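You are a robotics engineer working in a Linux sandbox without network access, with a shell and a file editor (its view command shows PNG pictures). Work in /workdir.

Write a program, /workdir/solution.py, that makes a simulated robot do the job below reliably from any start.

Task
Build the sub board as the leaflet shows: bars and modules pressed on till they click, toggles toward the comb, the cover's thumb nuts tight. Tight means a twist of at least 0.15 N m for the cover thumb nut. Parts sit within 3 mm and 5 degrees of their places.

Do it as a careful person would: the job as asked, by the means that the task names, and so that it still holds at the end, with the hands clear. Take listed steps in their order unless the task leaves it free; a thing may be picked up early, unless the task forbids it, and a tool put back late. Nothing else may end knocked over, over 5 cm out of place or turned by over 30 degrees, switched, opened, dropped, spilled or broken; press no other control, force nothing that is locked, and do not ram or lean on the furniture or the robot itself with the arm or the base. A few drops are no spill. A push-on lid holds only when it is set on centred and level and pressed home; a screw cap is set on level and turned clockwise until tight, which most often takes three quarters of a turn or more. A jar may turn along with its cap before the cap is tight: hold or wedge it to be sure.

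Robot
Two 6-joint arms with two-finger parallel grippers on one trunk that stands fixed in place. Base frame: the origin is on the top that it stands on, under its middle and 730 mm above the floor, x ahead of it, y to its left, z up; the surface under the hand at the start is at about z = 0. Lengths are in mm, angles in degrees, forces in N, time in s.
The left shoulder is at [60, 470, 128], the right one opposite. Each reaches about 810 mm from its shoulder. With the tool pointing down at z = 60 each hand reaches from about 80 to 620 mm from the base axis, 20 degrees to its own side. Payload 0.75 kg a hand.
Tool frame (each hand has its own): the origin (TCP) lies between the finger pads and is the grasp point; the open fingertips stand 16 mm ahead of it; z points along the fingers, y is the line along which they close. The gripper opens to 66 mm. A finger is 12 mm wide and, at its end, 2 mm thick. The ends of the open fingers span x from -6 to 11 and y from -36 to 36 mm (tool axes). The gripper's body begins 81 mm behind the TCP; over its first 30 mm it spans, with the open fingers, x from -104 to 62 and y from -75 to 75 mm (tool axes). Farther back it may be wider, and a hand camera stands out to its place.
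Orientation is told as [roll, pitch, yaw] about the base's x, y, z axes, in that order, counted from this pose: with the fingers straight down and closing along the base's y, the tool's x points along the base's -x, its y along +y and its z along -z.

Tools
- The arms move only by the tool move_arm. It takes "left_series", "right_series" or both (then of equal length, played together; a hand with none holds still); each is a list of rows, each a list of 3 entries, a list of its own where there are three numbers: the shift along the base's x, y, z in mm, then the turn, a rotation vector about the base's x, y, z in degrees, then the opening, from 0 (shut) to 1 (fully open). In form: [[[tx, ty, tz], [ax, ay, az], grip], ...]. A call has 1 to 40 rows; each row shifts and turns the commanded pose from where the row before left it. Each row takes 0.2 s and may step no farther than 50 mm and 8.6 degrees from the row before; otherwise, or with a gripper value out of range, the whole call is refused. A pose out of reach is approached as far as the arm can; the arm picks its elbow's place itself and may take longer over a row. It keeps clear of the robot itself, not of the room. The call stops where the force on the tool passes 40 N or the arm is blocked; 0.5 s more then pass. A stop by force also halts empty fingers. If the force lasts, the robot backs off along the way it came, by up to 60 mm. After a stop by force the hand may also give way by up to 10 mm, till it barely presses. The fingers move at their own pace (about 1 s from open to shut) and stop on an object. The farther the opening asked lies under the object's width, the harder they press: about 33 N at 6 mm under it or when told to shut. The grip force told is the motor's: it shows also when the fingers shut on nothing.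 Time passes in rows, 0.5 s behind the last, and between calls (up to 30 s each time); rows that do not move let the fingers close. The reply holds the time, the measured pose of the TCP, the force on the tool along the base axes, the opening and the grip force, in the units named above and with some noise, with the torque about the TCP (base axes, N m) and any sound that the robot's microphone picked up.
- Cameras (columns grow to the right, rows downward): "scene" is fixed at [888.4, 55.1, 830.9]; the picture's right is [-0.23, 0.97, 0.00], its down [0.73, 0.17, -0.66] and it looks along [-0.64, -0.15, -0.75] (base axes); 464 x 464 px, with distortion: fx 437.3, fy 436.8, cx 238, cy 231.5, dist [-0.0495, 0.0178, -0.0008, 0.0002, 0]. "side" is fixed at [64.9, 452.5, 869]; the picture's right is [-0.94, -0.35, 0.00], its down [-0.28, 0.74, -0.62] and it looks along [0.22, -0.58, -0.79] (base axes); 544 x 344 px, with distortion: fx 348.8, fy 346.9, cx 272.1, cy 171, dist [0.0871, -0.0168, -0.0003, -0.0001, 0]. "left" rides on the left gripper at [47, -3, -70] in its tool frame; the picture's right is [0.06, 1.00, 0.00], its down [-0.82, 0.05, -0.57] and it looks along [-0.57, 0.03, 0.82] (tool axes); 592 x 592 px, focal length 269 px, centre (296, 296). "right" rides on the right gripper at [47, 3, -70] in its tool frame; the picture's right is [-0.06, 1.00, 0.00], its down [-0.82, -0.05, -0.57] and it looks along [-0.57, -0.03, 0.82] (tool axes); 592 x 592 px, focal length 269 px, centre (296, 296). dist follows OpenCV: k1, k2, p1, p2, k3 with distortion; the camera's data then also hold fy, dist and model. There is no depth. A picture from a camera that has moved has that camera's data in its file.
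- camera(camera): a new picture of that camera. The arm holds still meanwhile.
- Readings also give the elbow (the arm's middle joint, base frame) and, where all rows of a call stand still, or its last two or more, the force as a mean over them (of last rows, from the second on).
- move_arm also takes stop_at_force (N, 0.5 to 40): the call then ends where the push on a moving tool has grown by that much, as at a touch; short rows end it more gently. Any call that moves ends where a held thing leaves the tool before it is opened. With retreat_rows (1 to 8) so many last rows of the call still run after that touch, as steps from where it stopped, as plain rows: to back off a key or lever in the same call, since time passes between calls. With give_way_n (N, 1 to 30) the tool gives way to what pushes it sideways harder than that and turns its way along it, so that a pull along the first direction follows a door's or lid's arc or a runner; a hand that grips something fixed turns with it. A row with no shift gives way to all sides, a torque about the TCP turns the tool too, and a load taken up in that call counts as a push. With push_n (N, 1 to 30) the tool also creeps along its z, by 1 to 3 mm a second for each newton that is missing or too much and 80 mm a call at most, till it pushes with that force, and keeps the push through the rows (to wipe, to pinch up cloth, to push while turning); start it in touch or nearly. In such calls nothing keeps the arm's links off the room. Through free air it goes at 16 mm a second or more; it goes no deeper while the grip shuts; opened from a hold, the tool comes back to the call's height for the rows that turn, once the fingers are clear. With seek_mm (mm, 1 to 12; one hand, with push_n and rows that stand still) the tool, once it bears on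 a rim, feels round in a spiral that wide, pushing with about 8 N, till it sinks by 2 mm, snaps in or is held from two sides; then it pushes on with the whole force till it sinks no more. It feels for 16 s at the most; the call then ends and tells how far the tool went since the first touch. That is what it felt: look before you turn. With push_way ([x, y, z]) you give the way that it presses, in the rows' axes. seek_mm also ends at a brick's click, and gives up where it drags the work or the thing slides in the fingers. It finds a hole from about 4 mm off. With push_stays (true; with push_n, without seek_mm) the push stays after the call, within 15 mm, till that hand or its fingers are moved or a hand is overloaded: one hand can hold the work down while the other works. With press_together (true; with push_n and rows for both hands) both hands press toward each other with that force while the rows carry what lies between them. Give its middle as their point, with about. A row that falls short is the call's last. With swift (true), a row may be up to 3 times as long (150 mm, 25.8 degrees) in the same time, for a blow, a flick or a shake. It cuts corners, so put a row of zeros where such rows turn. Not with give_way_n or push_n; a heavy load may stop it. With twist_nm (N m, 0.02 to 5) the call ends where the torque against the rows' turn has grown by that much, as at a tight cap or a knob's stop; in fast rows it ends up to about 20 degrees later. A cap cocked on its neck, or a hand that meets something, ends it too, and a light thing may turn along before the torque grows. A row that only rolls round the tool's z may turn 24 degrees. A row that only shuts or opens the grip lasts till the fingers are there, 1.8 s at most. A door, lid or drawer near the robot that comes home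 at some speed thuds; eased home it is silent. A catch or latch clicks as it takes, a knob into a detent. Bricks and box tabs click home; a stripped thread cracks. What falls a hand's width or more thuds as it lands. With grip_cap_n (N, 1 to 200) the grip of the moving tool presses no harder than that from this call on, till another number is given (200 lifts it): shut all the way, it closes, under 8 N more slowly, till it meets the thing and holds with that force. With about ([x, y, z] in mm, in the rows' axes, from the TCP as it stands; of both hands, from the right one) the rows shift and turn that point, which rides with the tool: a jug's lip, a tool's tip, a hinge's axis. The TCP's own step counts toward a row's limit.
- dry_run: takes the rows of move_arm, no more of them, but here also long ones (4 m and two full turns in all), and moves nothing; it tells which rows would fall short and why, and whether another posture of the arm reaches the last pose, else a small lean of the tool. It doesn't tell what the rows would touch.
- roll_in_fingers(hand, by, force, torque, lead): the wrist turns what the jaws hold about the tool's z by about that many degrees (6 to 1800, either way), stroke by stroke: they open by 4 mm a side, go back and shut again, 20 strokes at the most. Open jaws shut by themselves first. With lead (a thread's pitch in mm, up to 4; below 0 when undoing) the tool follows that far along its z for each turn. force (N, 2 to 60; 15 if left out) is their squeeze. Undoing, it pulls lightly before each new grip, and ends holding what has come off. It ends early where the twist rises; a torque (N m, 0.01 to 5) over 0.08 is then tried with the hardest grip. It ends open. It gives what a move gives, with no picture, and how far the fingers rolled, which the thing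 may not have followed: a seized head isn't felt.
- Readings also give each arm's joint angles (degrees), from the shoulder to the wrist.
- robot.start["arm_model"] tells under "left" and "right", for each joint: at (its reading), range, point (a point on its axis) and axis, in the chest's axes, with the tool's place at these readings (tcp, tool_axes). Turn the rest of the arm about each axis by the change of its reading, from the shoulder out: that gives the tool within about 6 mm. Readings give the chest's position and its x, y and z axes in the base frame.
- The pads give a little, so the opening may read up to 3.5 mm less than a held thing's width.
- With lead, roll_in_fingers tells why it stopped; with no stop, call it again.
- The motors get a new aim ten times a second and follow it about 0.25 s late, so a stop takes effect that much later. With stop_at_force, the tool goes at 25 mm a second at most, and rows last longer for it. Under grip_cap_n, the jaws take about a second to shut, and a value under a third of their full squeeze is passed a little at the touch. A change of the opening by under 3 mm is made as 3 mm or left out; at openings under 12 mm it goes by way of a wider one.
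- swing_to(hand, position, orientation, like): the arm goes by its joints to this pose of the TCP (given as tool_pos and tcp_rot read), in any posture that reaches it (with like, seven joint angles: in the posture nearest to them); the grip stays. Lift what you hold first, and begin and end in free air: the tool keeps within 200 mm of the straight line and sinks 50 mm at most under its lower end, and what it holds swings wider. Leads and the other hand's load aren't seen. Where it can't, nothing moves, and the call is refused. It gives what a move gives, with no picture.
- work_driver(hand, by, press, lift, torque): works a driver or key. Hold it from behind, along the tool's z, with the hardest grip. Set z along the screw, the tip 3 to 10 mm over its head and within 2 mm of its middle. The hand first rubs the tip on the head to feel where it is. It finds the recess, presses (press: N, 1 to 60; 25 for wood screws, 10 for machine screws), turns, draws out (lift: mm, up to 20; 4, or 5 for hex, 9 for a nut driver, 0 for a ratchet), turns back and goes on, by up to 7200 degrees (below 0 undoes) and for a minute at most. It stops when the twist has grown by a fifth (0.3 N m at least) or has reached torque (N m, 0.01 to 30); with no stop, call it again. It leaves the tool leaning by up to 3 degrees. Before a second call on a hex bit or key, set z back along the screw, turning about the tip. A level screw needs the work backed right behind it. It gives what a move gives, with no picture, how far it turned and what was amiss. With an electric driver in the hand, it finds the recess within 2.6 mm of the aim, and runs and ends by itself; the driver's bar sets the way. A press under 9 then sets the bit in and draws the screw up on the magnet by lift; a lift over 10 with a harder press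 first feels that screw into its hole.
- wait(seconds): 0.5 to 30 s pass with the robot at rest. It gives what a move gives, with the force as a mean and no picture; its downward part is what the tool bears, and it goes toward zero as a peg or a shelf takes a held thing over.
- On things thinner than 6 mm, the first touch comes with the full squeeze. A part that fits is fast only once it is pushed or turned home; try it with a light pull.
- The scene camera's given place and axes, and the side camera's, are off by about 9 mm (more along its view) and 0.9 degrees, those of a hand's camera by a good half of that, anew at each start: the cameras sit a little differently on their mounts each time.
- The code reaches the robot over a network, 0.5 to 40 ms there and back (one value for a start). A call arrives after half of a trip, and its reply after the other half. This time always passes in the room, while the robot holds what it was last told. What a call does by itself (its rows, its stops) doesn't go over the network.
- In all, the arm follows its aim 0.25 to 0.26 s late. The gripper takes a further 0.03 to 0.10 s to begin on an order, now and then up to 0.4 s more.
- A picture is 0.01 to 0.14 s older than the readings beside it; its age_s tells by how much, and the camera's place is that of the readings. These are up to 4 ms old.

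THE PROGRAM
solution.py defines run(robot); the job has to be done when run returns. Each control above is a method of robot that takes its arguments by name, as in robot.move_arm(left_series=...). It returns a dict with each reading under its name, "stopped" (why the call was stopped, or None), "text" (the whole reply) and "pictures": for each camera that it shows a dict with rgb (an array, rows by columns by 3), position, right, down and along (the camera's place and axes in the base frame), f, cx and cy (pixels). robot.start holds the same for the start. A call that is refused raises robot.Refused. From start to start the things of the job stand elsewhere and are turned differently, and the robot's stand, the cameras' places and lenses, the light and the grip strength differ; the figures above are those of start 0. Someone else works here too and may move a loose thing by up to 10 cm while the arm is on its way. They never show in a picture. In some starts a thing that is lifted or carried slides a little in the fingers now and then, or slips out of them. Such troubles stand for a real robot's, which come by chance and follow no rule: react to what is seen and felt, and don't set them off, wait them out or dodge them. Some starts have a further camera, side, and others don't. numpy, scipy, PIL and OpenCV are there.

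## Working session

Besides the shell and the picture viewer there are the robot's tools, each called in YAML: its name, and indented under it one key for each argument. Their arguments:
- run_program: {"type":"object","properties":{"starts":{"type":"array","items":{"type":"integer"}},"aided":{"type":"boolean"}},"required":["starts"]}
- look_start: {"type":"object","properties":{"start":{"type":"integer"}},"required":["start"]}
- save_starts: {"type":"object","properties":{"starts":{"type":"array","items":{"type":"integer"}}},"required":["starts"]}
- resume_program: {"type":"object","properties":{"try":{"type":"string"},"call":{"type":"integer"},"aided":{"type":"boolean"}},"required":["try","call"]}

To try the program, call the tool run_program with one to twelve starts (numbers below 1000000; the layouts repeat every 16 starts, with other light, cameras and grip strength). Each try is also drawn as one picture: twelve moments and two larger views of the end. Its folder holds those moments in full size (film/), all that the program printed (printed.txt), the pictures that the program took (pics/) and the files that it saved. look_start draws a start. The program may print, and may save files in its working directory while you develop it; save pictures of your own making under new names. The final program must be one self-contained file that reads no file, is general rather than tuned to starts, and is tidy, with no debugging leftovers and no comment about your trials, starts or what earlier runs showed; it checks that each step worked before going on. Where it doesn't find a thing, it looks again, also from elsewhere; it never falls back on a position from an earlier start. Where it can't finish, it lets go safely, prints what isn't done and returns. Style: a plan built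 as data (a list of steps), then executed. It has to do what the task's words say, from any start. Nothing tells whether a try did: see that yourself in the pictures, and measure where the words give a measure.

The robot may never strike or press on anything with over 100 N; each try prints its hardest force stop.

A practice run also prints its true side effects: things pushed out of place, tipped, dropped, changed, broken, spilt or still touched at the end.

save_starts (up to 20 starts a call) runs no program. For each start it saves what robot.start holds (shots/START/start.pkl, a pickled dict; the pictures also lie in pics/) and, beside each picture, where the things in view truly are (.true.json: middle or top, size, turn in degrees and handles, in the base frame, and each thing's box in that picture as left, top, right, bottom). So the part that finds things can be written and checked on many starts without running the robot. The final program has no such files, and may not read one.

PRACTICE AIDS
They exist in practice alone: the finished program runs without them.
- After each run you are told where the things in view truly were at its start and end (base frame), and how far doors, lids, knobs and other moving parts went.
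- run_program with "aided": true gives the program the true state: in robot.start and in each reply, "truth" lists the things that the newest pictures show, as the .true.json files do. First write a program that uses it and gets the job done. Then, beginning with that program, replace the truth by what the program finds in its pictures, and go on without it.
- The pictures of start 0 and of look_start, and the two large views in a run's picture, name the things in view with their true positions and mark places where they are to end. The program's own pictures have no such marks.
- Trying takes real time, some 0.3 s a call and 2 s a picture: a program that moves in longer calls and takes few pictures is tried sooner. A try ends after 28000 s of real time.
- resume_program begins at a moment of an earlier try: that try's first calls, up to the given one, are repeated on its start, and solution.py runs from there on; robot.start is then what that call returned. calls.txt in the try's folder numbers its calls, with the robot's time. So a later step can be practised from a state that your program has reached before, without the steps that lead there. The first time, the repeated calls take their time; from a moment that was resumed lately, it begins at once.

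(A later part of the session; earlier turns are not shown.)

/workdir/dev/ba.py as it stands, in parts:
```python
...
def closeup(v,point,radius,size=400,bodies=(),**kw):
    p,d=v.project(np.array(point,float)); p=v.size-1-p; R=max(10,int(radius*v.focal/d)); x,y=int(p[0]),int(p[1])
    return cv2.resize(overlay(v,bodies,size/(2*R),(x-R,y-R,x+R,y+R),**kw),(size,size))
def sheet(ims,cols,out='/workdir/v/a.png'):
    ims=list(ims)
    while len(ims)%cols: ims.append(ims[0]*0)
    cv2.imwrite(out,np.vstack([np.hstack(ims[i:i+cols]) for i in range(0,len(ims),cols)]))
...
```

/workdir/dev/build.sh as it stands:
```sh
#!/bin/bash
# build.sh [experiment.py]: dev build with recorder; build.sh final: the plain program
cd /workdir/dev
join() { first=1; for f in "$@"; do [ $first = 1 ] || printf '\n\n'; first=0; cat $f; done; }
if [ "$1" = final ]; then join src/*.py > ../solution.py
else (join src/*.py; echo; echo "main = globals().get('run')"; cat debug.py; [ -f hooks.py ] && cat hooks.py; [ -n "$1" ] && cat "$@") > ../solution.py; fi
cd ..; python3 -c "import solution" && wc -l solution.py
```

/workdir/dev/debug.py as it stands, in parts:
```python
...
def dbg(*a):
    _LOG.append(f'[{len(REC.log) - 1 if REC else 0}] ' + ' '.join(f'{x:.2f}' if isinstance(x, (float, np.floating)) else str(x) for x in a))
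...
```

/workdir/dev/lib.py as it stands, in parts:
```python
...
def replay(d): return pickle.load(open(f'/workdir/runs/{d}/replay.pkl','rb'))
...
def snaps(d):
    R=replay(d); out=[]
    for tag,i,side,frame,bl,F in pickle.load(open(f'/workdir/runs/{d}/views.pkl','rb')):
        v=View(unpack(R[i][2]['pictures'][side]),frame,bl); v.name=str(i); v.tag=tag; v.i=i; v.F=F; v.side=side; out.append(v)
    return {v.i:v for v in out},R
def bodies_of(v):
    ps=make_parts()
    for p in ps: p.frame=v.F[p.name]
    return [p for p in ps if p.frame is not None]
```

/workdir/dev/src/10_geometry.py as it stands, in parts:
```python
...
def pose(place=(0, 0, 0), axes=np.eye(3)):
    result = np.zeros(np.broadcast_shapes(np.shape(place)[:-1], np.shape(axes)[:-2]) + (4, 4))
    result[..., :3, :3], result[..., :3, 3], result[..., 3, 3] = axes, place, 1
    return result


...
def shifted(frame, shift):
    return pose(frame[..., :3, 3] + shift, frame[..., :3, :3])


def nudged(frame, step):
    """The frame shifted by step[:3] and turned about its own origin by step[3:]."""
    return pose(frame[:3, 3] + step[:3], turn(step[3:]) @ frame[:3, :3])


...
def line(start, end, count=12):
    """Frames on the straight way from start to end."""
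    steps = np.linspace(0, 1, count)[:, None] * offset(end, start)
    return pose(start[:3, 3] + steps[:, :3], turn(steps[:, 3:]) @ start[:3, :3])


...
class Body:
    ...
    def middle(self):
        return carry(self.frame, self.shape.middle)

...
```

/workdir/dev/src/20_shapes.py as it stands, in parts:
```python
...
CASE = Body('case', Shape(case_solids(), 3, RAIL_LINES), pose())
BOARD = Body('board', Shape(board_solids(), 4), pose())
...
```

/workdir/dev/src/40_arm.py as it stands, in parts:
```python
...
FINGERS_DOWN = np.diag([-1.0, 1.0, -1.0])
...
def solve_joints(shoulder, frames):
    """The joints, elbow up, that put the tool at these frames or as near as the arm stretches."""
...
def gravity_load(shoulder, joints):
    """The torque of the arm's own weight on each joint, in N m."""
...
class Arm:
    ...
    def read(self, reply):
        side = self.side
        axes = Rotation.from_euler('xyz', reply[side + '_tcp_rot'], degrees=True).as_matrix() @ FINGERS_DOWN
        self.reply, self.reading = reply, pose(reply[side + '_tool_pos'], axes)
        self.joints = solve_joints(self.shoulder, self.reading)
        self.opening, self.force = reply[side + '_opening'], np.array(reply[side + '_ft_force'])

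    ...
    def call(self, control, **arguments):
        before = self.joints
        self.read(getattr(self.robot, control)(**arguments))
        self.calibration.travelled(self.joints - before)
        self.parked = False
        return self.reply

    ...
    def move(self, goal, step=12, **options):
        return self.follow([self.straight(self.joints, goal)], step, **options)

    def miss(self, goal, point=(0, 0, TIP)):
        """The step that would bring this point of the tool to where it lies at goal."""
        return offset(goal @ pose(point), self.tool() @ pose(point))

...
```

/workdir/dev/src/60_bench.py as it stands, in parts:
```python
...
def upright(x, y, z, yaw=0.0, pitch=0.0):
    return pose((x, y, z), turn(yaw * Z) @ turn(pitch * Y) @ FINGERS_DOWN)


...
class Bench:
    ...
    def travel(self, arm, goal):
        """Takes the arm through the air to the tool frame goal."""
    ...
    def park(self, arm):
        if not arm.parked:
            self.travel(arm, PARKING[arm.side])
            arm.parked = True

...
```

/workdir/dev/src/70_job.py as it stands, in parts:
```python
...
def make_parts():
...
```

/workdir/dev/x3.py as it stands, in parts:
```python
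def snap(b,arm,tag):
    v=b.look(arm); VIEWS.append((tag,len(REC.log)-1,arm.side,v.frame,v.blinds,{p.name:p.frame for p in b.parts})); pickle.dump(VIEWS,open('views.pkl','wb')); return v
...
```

View /workdir/v/a.png

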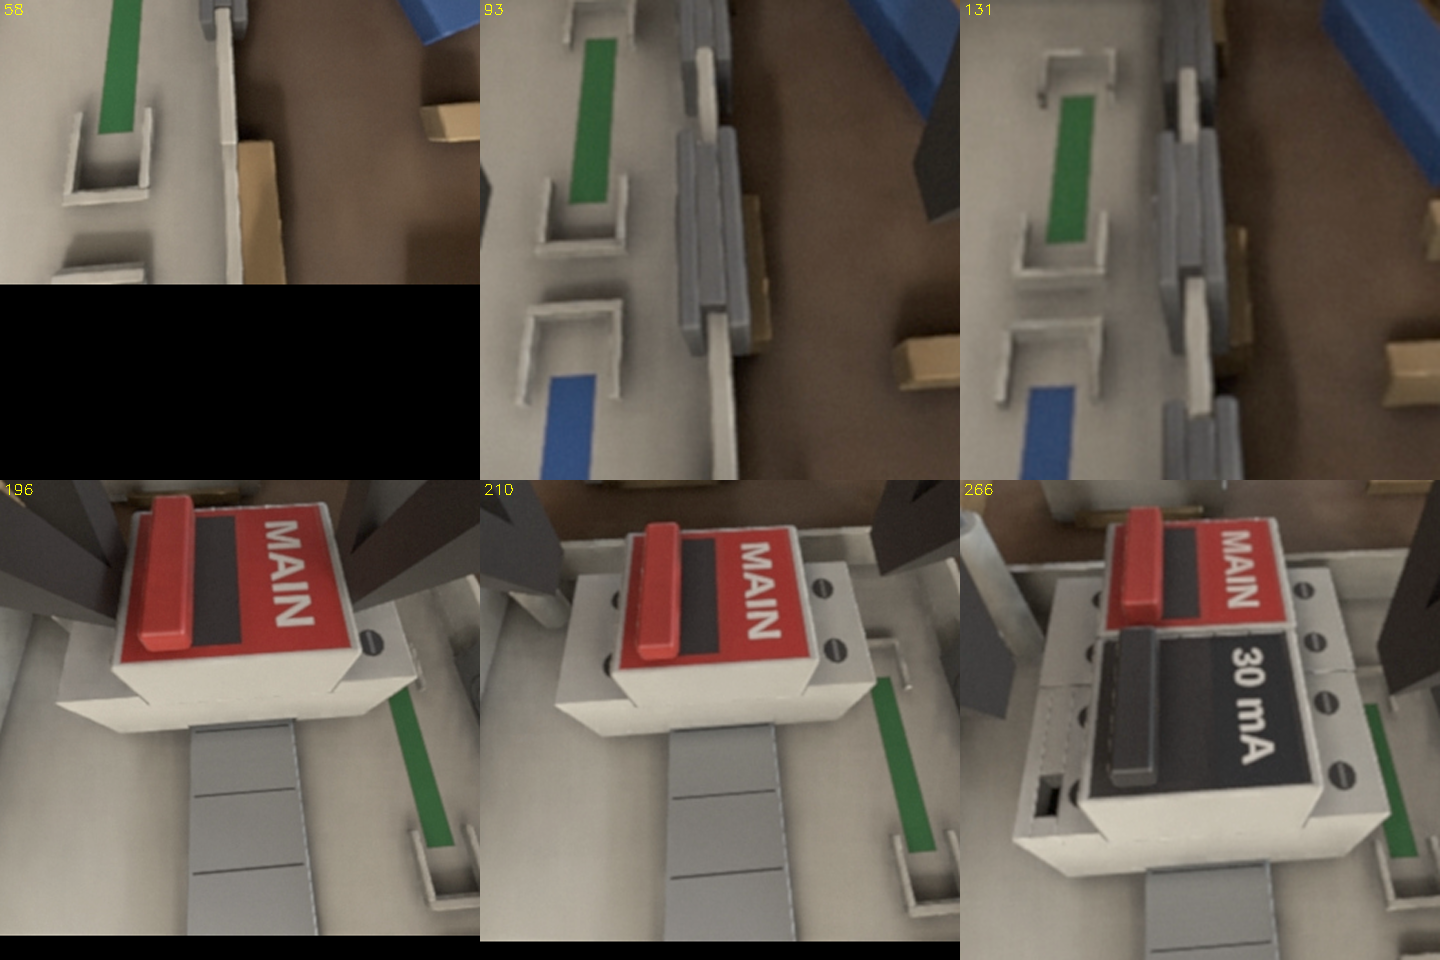

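```bash
cd /workdir/dev
cat >> lib.py <<'E'
def track(d,side):
    R=replay(d); S=np.array([60,470 if side=='left' else -470,127.9])
    def rd(r): return pose(r[side+'_tool_pos'],Rotation.from_euler('xyz',r[side+'_tcp_rot'],degrees=True).as_matrix()@FINGERS_DOWN)
    cmd=rd(R[0][2]); out=[]
    for i,(name,kw,r) in enumerate(R):
        if name!='move_arm' or side+'_series' not in kw: continue
        if r['stopped']: break
        path=[solve_joints(S,cmd)]
        for t,a,g in kw[side+'_series']: cmd=nudged(cmd,np.r_[t,a]); path.append(solve_joints(S,cmd))
        q=solve_joints(S,rd(r)); out.append((i,np.array(path),q,np.r_[r[side+'_ft_force'],r[side+'_wrist_torque']],r['time'],gravity_load(S,q)))
    return out
E
python3 - <<'E'
exec(open('lib.py').read())
R=replay('013_start129')
for i in (58,93,131): print([(t['centre'],t['foot_top_z'],t['tilt']) for t in R[i][2]['truth'] if 'entry' in t['name'] and t['centre'][0]>370])
R=replay('013_start138')
for i in (98,133): print([(t['centre'],t['foot_top_z'],t['tilt']) for t in R[i][2]['truth'] if 'entry' in t['name'] and t['centre'][0]>370])
for side,lo,hi in (('right',25,47),('left',279,287),('right',106,120)):
    T=track('013_start129',side); prev=None
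    for i,path,q,w,t,g in T:
        if lo<=i<=hi: print(i,len(path)-1,'%.1f'%t,'dcmd',path[-1]-path[0],'dq',q-prev,'lag',path[-1]-q)
        prev=q
    print()
E
```

```text
[([377.0, -37.0, 35.0], [24.0, 47.0], 0)]
[([377.0, -92.0, 38.0], [27.0, 50.0], 2), ([377.0, -37.0, 35.0], [24.0, 47.0], 0)]
[([377.0, -92.0, 38.0], [27.0, 50.0], 2), ([377.0, -37.0, 35.0], [24.0, 47.0], 0), ([377.0, -147.0, 35.0], [24.0, 47.0], 0)]
[([377.0, -42.0, 38.0], [27.0, 50.0], 3), ([377.0, 13.0, 35.0], [24.0, 47.0], 0)]
[([377.0, -42.0, 38.0], [27.0, 50.0], 3), ([377.0, 13.0, 35.0], [24.0, 47.0], 0), ([378.0, -97.0, 35.0], [24.0, 47.0], 0)]
25 1 60.9 dcmd [0. 0. 0. 0. 0. 0.] dq [ 0.04 -0.04  0.09 -0.22 -0.1   0.16] lag [-0.72  1.29  0.    0.67 -1.08 -1.17]
26 3 62.2 dcmd [-0.19  3.21  1.38  0.39 -3.55 -0.64] dq [-0.45  2.95  1.44  0.42 -3.66 -1.14] lag [-0.46  1.55 -0.06  0.63 -0.98 -0.67]
27 4 63.5 dcmd [ 0.34  2.75  1.8  -0.35 -5.19  0.59] dq [ 0.1   2.28  1.79 -0.34 -4.97  0.7 ] lag [-0.21  2.02 -0.04  0.62 -1.21 -0.78]
28 1 64.6 dcmd [0. 0. 0. 0. 0. 0.] dq [ 0.21  0.29 -0.02  0.04  0.03  0.27] lag [-0.43  1.73 -0.02  0.57 -1.23 -1.04]
29 5 66.2 dcmd [ 0.13 -6.28 -3.77  0.22  9.11 -0.03] dq [ 0.32 -5.76 -2.72  0.07  8.17  0.23] lag [-0.62  1.21 -1.08  0.73 -0.29 -1.3 ]
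32 27 72.4 dcmd [   3.13   62.95  -93.93   -0.58   29.37 -110.22] dq [   2.2    64.41  -94.61    1.04   29.78 -111.69] lag [ 0.32 -0.24 -0.39 -0.89 -0.7   0.18]
33 3 73.5 dcmd [-0.31  0.94  1.91  0.04 -2.59 -0.05] dq [-0.36  0.54  1.59  0.18 -2.5  -0.19] lag [ 0.37  0.16 -0.07 -1.03 -0.8   0.32]
35 5 75.2 dcmd [ 0.52  1.65 -1.88 -1.    1.22  0.98] dq [ 0.37  1.3  -0.54 -1.17  0.58  0.45] lag [ 0.52  0.51 -1.4  -0.87 -0.15  0.85]
36 2 76.2 dcmd [-0.33  0.22 -0.17  0.31 -0.68  0.14] dq [-0.28  0.72 -0.91  0.33 -0.07  0.08] lag [ 0.48  0.01 -0.66 -0.88 -0.76  0.92]
37 2 77.1 dcmd [ 0.26 -0.73  1.15  0.03 -0.04  0.06] dq [ 0.11  0.    0.55 -0.03 -0.35  0.09] lag [ 0.63 -0.73 -0.06 -0.82 -0.45  0.89]
38 1 77.8 dcmd [ 0.   -0.    0.    0.05  0.61 -0.01] dq [-0.01  0.02 -0.01  0.18  0.75  0.02] lag [ 0.64 -0.76 -0.05 -0.95 -0.59  0.85]
39 1 78.6 dcmd [-0.    0.   -0.   -0.01 -0.63  0.01] dq [ 0.02  0.02 -0.06  0.    0.04  0.02] lag [ 0.62 -0.78  0.01 -0.96 -1.25  0.84]
40 1 79.3 dcmd [ 0.    0.    0.   -0.12 -0.12  0.  ] dq [ 0.1   0.    0.01 -0.09 -0.72  0.07] lag [ 0.51 -0.78 -0.   -0.99 -0.65  0.78]
41 1 80.2 dcmd [ 0.    0.   -0.   -0.23  0.52  0.15] dq [ 0.06 -0.15  0.54 -0.16 -0.18  0.37] lag [ 0.46 -0.63 -0.54 -1.06  0.05  0.56]
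42 1 80.9 dcmd [ 0.   -0.01  0.01 -0.17 -0.97 -0.36] dq [-0.02  0.11 -0.16 -0.21 -0.34 -0.12] lag [ 0.48 -0.74 -0.37 -1.02 -0.59  0.32]
43 1 81.6 dcmd [ 0.   -0.    0.    0.14  0.74 -0.09] dq [ 0.04  0.02  0.14 -0.11  0.15 -0.14] lag [ 0.44 -0.76 -0.51 -0.77  0.01  0.37]
45 3 83.0 dcmd [-0.    1.16 -0.07  0.01  0.03 -0.  ] dq [-0.06 -0.06  0.24  0.08  0.37  0.06] lag [ 0.49  0.46 -0.82 -0.85 -0.33  0.31]
47 6 84.9 dcmd [ 0.07  0.75  2.92  0.15 -4.2  -0.01] dq [ 0.07  1.08  2.27 -0.02 -3.78  0.02] lag [ 0.5   0.13 -0.17 -0.68 -0.76  0.29]

279 31 444.6 dcmd [ -17.44   22.17  -31.02  -21.48  -14.04 -162.51] dq [ -18.36   21.96  -31.17  -18.52  -13.86 -165.13] lag [ 0.41 -0.84  0.16 -1.86 -1.41  1.56]
281 4 446.3 dcmd [ 0.12  0.76  2.63  0.09 -3.69  1.02] dq [-0.02 -0.01  2.19 -0.08 -3.46  1.13] lag [ 0.55 -0.07  0.59 -1.68 -1.64  1.45]
282 1 447.0 dcmd [-0.22  0.07  0.19  0.27 -0.29 -0.72] dq [ 0.02  0.01  0.31  0.35 -0.54 -0.43] lag [ 0.32 -0.    0.47 -1.77 -1.39  1.16]
283 1 447.8 dcmd [-0.14  0.05 -0.01  0.05  0.54 -0.14] dq [-0.34 -0.02  0.09  0.37  0.25 -0.84] lag [ 0.52  0.06  0.38 -2.09 -1.11  1.87]
284 4 449.1 dcmd [ 0.    0.41  0.62 -0.66 -1.46  0.78] dq [ 0.    0.14  0.11 -0.66 -0.76  0.81] lag [ 0.52  0.33  0.88 -2.08 -1.81  1.83]
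285 1 450.2 dcmd [0. 0. 0. 0. 0. 0.] dq [-0.    0.04  0.45 -0.03 -0.5   0.03] lag [ 0.52  0.29  0.43 -2.05 -1.3   1.81]
286 7 452.2 dcmd [ 0.   -3.28 -4.59  0.68  5.32 -1.49] dq [-0.03 -1.34 -4.84  0.41  5.46 -1.16] lag [ 0.55 -1.65  0.68 -1.78 -1.44  1.48]
287 20 456.8 dcmd [ 59.23 -63.09  52.5   14.81  25.73 115.99] dq [ 60.29 -64.57  51.83  12.08  24.88 117.75] lag [-0.51 -0.17  1.35  0.95 -0.59 -0.28]

106 3 168.0 dcmd [-0.12  1.26  1.43  0.15 -2.41 -0.19] dq [ 0.04  1.37  1.49  0.12 -2.78 -0.25] lag [ 0.26  0.57 -0.65 -0.61 -0.28  0.4 ]
108 4 169.6 dcmd [-0.5   0.9  -0.88  0.15 -0.38 -0.27] dq [-0.52  0.75 -0.06  0.15 -0.25 -0.4 ] lag [ 0.28  0.72 -1.47 -0.62 -0.41  0.53]
109 1 170.3 dcmd [ 0.    0.01 -0.01 -0.61 -0.47  0.8 ] dq [-0.01  0.17 -0.12 -0.07 -0.41  0.2 ] lag [ 0.29  0.56 -1.36 -1.16 -0.47  1.13]
110 1 171.0 dcmd [ 0.   -0.    0.   -0.08  0.57 -0.  ] dq [-0.02  0.14 -0.22 -0.15  0.36  0.25] lag [ 0.32  0.42 -1.14 -1.09 -0.26  0.88]
112 1 172.1 dcmd [-0.   -0.   -0.    0.    0.25 -0.01] dq [-0.03  0.01 -0.03 -0.    0.03 -0.02] lag [ 0.34  0.41 -1.11 -1.08 -0.03  0.9 ]
113 1 172.8 dcmd [-0.   -0.01  0.    0.34  0.06 -0.4 ] dq [-0.03  0.04 -0.08  0.22  0.41 -0.18] lag [ 0.37  0.37 -1.02 -0.96 -0.38  0.68]
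114 1 173.6 dcmd [ 0.    0.01 -0.01 -0.22 -0.33  0.44] dq [-0.06  0.03 -0.03 -0.21 -0.24  0.4 ] lag [ 0.43  0.34 -1.   -0.97 -0.48  0.71]
115 1 174.3 dcmd [-0.   -0.01  0.01  0.38  0.41 -0.61] dq [ 0.01  0.03 -0.06  0.28  0.05 -0.49] lag [ 0.42  0.31 -0.94 -0.87 -0.12  0.6 ]
116 1 175.0 dcmd [ 0.    0.01 -0.01 -0.23  0.1   0.43] dq [ 0.   -0.    0.   -0.08  0.21 -0.06] lag [ 0.42  0.31 -0.95 -1.03 -0.23  1.09]
117 1 175.8 dcmd [ 0.    0.   -0.   -0.01 -0.4   0.04] dq [-0.03  0.01 -0.02  0.    0.    0.07] lag [ 0.45  0.3  -0.93 -1.03 -0.63  1.06]
118 3 176.9 dcmd [-0.    1.11 -0.04  0.01  0.02 -0.01] dq [-0.01  0.96 -0.06 -0.05 -0.13  0.09] lag [ 0.46  0.45 -0.91 -0.97 -0.48  0.96]
120 6 179.0 dcmd [-0.01  0.97  2.93 -0.11 -4.43  0.22] dq [ 0.03  0.97  2.38  0.01 -4.13 -0.01] lag [ 0.42  0.45 -0.36 -1.1  -0.78  1.19]
```

```bash
cd /workdir/dev; cat > x4.py <<'E'
def main(robot):
    parts=make_parts(); b=Bench(robot,parts); rng=np.random.default_rng(0)
    for p in parts: p.frame=p.nest
    b.park(b.arms['left']); arm=b.arms['right']
    for x,y,yaw in ((376,-38,-90),(376,-38,90),(288,-21,90),(288,-160,90),(130,-200,0)):
        T=upright(x,y,150,yaw); b.travel(arm,T); dbg('AT',x,y,yaw,arm.joints)
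        for k in range(4):
            T=shifted(T,np.array([0,0,-5.])); arm.move(T,(6,6,2,2)[k]); q=arm.joints; out=[arm.miss(T)[:3]]
            for _ in range(5):
                arm.call('wait',seconds=0.5); out.append(arm.miss(T)[:3])
            dbg(' '.join(str(o.round(1)) for o in out),arm.joints-q)
E
./build.sh x4.py
```

```text
1829 solution.py
```

run_program:
  starts: [129]
  aided: true

```text
start 129: the program ran to its end; ended at 159 s after 126 calls; force stops 0; side effects: none; picture: runs/014_start129/film.png
truly, at the start (base frame, mm): comb busbar middle [435.0, -159.0, 29.0], turned -96.0 degrees; cable entry middle [132.0, -197.0, 12.0], turned -89.0 degrees; cable entry middle [163.0, -330.0, 12.0], turned 158.0 degrees; cable entry middle [237.0, -509.0, 27.0], turned 80.0 degrees; sub board cover middle [408.0, -373.0, 43.0], turned -90.0 degrees; main switch middle [496.0, 194.0, 33.0], turned 1.0 degrees; earth leakage breaker middle [408.0, 112.0, 55.0], turned -90.0 degrees; twenty five amp breaker middle [263.0, 152.0, 55.0], turned -90.0 degrees; twenty amp breaker middle [263.0, 277.0, 55.0], turned -90.0 degrees; twenty amp breaker middle [263.0, 87.0, 55.0], turned -90.0 degrees; ten amp breaker middle [408.0, 272.0, 55.0], turned -90.0 degrees; six amp breaker middle [263.0, 215.0, 55.0], turned -90.0 degrees; blank module middle [448.0, 37.0, 51.0], turned -90.0 degrees; earth bar middle [483.0, -156.0, 28.0], turned -90.0 degrees; neutral bar middle [437.0, -21.0, 22.0], turned 106.0 degrees; cover thumb nut middle [221.0, -257.0, 24.0], turned 48.0 degrees
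truly, at the end (base frame, mm): comb busbar middle [435.0, -159.0, 29.0], turned -96.0 degrees; cable entry middle [132.0, -197.0, 12.0], turned -89.0 degrees; cable entry middle [163.0, -330.0, 12.0], turned 158.0 degrees; cable entry middle [237.0, -509.0, 27.0], turned 80.0 degrees; sub board cover middle [408.0, -373.0, 43.0], turned -90.0 degrees; main switch middle [496.0, 194.0, 33.0], turned 1.0 degrees; earth leakage breaker middle [408.0, 112.0, 55.0], turned -90.0 degrees; twenty five amp breaker middle [263.0, 152.0, 55.0], turned -90.0 degrees; twenty amp breaker middle [263.0, 277.0, 55.0], turned -90.0 degrees; twenty amp breaker middle [263.0, 87.0, 55.0], turned -90.0 degrees; ten amp breaker middle [408.0, 272.0, 55.0], turned -90.0 degrees; six amp breaker middle [263.0, 215.0, 55.0], turned -90.0 degrees; blank module middle [448.0, 37.0, 51.0], turned -90.0 degrees; earth bar middle [483.0, -156.0, 28.0], turned -90.0 degrees; neutral bar middle [437.0, -21.0, 22.0], turned 106.0 degrees; cover thumb nut middle [221.0, -257.0, 24.0], turned 48.0 degrees
```

```bash
cd /workdir; cat runs/014_start129/log.txt | sed 's/  */ /g'
```

```text
[2] AT 376 -38 -90 [ 53.55 36.31 50.75 0.2 92.84 143.26]
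[8] [0.2 0.6 2.6] [0.2 0.5 2.6] [0.2 0.4 2.6] [0.1 0.3 2.6] [0.1 0.2 2.6] [0.1 0.2 2.6] [ 0.05 0.05 -0.09 -0.08 -0.02 0.04]
[14] [ 0.4 -0.9 -0.3] [ 0.7 -0.9 0.1] [ 0.8 -0.8 0.4] [ 0.8 -0.8 0.6] [ 0.9 -0.8 0.8] [ 0.9 -0.8 0.9] [ 0.02 0.04 0.16 0.02 -0.06 -0.08]
[20] [ 0.1 -1.9 -2.3] [ 0.1 -1.9 -2.6] [ 0. -2.1 -3.1] [ 0. -2.1 -3.3] [ 0. -2.1 -3.5] [ 0.1 -1.9 -3.7] [ 0. 0.01 -0.28 -0. 0.27 -0. ]
[26] [-0.4 -1.7 -4.6] [-0.3 -1.6 -4.7] [-0.3 -1.5 -4.7] [-0.3 -1.4 -4.8] [-0.3 -1.4 -4.8] [-0.2 -1.3 -4.9] [-0.01 -0.12 0.16 0. -0.04 -0.01]
[27] AT 376 -38 90 [ 53.78 36.38 49.26 -0.35 93.49 -36.04]
[33] [-1.7 -0.7 1. ] [-1.7 -0.6 1.3] [-1.6 -0.6 1.7] [-1.6 -0.6 2. ] [-1.7 -0.3 2.2] [-1.7 -0.3 2.4] [-0.04 0.05 0.18 0.02 -0.09 -0.04]
[39] [-0.2 0.3 0.2] [-0.2 0.2 0.1] [-0.2 0.3 -0. ] [-0.1 0.3 -0.2] [-0.1 0.4 -0.3] [-0.1 0.5 -0.6] [-0. -0.22 0.24 -0.02 -0.15 -0. ]
[45] [-0.1 0. -3.6] [-0. 0.1 -3.6] [-0. 0.2 -3.6] [ 0.1 0.2 -3.7] [ 0.1 0.2 -3.7] [ 0.1 0.3 -3.8] [-0. -0.1 0.14 0. -0.04 -0. ]
[51] [1.4 1.1 2.3] [1.5 1.2 2.6] [1.5 1.2 2.8] [1.7 1.4 3.2] [1.7 1.4 3.4] [1.7 1.3 3.4] [ 0.01 0.05 0.13 0.02 -0.04 0.01]
[52] AT 288 -21 90 [ 63.33 28.58 64.17 -0.18 87.39 -27.16]
[58] [ 0.9 -0.4 -0. ] [ 0.9 -0.3 -0. ] [ 0.9 -0.2 -0.1] [ 0.9 -0.1 -0.2] [ 0.9 0. -0.3] [ 1. 0.1 -0.4] [-0.02 -0.12 0.12 0. -0. -0.02]
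[64] [ 0. -0.5 0.6] [ 0. -0.4 1. ] [ 0. -0.6 1.3] [ 0.1 -0.4 1.6] [ 0.1 -0.2 2.7] [ 0.1 -0.2 2.9] [-0.01 0.18 0.14 -0. -0.1 0.19]
[70] [-0.9 0.2 -0.5] [-0.9 0.3 -0.1] [-0.9 0.3 -0.1] [-0.9 0.3 0.2] [-0.8 0.4 0.4] [-1.1 0.7 0.8] [-0.02 0.04 0.19 -0.05 -0.14 -0.02]
[76] [-0.5 0.9 -0.6] [-0.5 1. -0.3] [-0.6 1. -0.5] [-0.6 1.1 -0.2] [-0.7 1.2 0.4] [-0.6 1.3 0.7] [-0.03 0.16 -0.01 -0. 0.08 -0.03]
[77] AT 288 -160 90 [ 53.63 4.92 98.72 0.17 76.48 -36.41]
[83] [-0.3 1.2 3.2] [-0.6 1.4 3.7] [-0.6 1.6 3.8] [-0.6 1.7 4. ] [-0.5 1.7 4.2] [-0.6 1.8 4.7] [-0.06 0.07 0.21 -0.06 -0.2 -0.14]
[89] [ 0.2 -0.2 -1.1] [ 0.3 -0.3 -1.1] [ 0.4 -0.2 -1.1] [ 0.5 -0.1 -1.1] [ 0.6 -0.1 -1.1] [ 0.7 0. -1.1] [ 0. -0.15 0.19 0.06 -0.12 -0.01]
[95] [ 0.3 0.1 -0. ] [0.5 0.4 0.6] [0.6 0.5 0.8] [0.6 0.5 1. ] [0.7 0.7 1.1] [0.8 0.8 1.2] [-0.03 0.01 0.23 0.02 -0.1 -0.03]
[101] [0.1 0.4 0.5] [0.1 0.5 0.9] [0.1 0.6 1.3] [0.2 0.6 1.5] [0.3 0.7 1.7] [0.3 0.7 1.8] [-0.01 0.1 0.13 0.02 -0.09 -0.12]
[102] AT 130 -200 0 [ 75.55 -14.43 120.35 0.33 74.06 75.36]
[108] [-0.1 0.2 2.8] [-0.1 0.3 3.1] [0.1 0.4 3.3] [0.2 0.3 3.5] [0.3 0.4 3.7] [0.3 0.6 3.9] [ 0.01 0.14 0.09 0.05 -0.01 -0.01]
[114] [ 0.5 -0.3 -1.5] [ 0.5 -0.3 -1.4] [ 0.5 -0.2 -1.3] [ 0.5 -0.1 -1.2] [ 0.6 -0. -1.1] [ 0.6 0.1 -1.1] [-0. -0.05 0.13 0. -0.08 -0. ]
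[120] [0.1 0.9 2.4] [0. 0.6 2.6] [0. 0.7 2.8] [0.2 0.7 2.6] [0.2 0.8 2.7] [0.2 0.9 2.9] [ 0.02 0.03 0.07 0. -0.1 0.02]
[126] [ 1.2 -0. 1.4] [1.3 0.2 1.7] [1.4 0.3 1.9] [1.1 0.3 2.1] [1.1 0.4 2.2] [1.1 0.5 2.4] [-0.1 0.06 0.14 0.08 -0.09 -0.03]
[126] cpu 4.23
```

```bash
cd /workdir/dev; cat > k5.py <<'E'
exec(open('lib.py').read())
W,H=460,230; ims=[]
for d,side in (('014_start129','right'),('013_start129','right'),('013_start138','right'),('013_start129','left')):
    T=track(d,side); R=replay(d); prev=None; rows=[]
    for i,path,q,w,t,g in T:
        if prev is not None and np.abs(w[:3]).max()<9: rows.append((path[-1]-q,q-prev,g,len(path)-1,path[-1]-path[max(0,len(path)-3)],np.abs(path[-1]-path[0]).max()))
        prev=q
    for j in (1,2,4):
        im=np.full((H,W,3),255,np.uint8); m=np.mean([r[0][j] for r in rows]); gs=[r[2][j] for r in rows]; lo,hi=min(gs)-.1,max(gs)+.1
        for k in range(-2,3): cv2.line(im,(0,int(H/2-k*55)),(W,int(H/2-k*55)),(220,220,220))
        for lag,dq,g,n,last,far in rows:
            c=(150,150,150) if abs(dq[j])<.15 else (0,0,255) if dq[j]>0 else (255,0,0)
            p=(int((g[j]-lo)/(hi-lo)*W),int(H/2-(lag[j]-m)*55))
            if far>15: cv2.circle(im,p,4,(0,0,255) if last[j]>0 else (255,0,0),1)
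            else: cv2.circle(im,p,2,c,-1)
        cv2.putText(im,f'{d[:12]} {side} j{j+1} load {lo:.1f}..{hi:.1f} m {m:.2f}',(3,12),0,.45,(0,0,0)); cv2.rectangle(im,(0,0),(W-1,H-1),0); ims.append(im)
sheet(ims,3)
E
python3 k5.py
```

```text
(no output)
```

View /workdir/v/a.png

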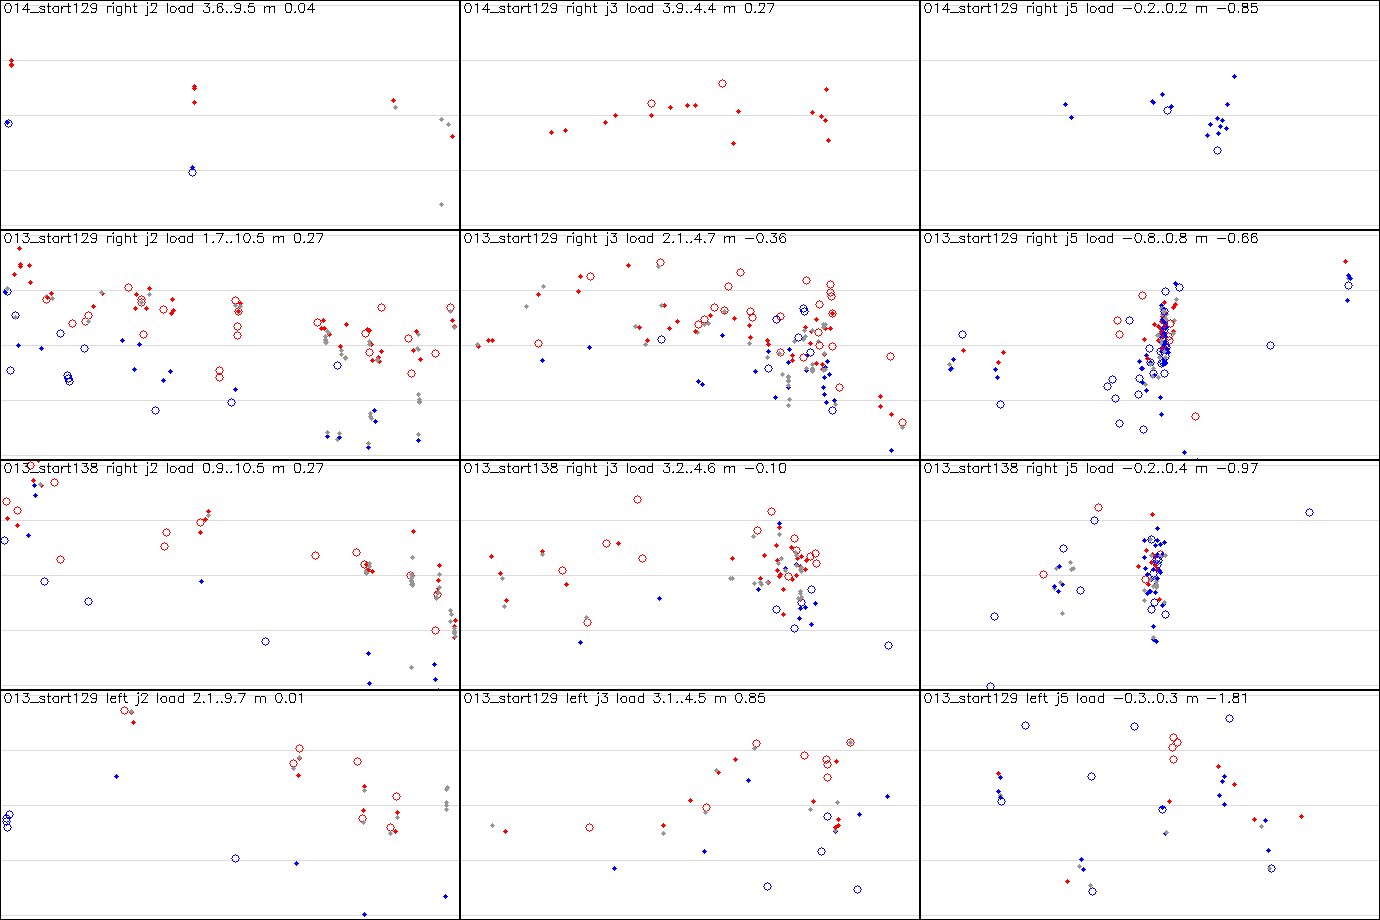

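```bash
cd /workdir/dev; python3 - <<'E'
exec(open('lib.py').read())
V,R=snaps('013_start138'); print([(i,v.tag) for i,v in V.items() if 130<i<170])
def one(V,i,name,r=45,ov=True,size=480):
    v=V[i]; B=bodies_of(v); p=[b for b in B if b.name==name][0]
    return closeup(v,p.middle(),r,size,[p] if ov else [],gamma=.7,scene=B+[CASE,BOARD],r=.8)
k=[i for i in V if 135<i<170]
ims=[one(V,k[0],'earth bar',36),one(V,k[1],'earth bar',36),one(V,k[-1],'earth bar',40,False)]
V,R=snaps('013_start129')
ims+=[one(V,31,'cable entry 0',26),one(V,44,'cable entry 0',30),one(V,278,'twenty five amp breaker',60)]
sheet(ims,3)
E
```

```text
[(133, 'left'), (145, 'held'), (148, 'over'), (151, 'aimed'), (153, 'sunk'), (160, 'pressed'), (165, 'left')]
```

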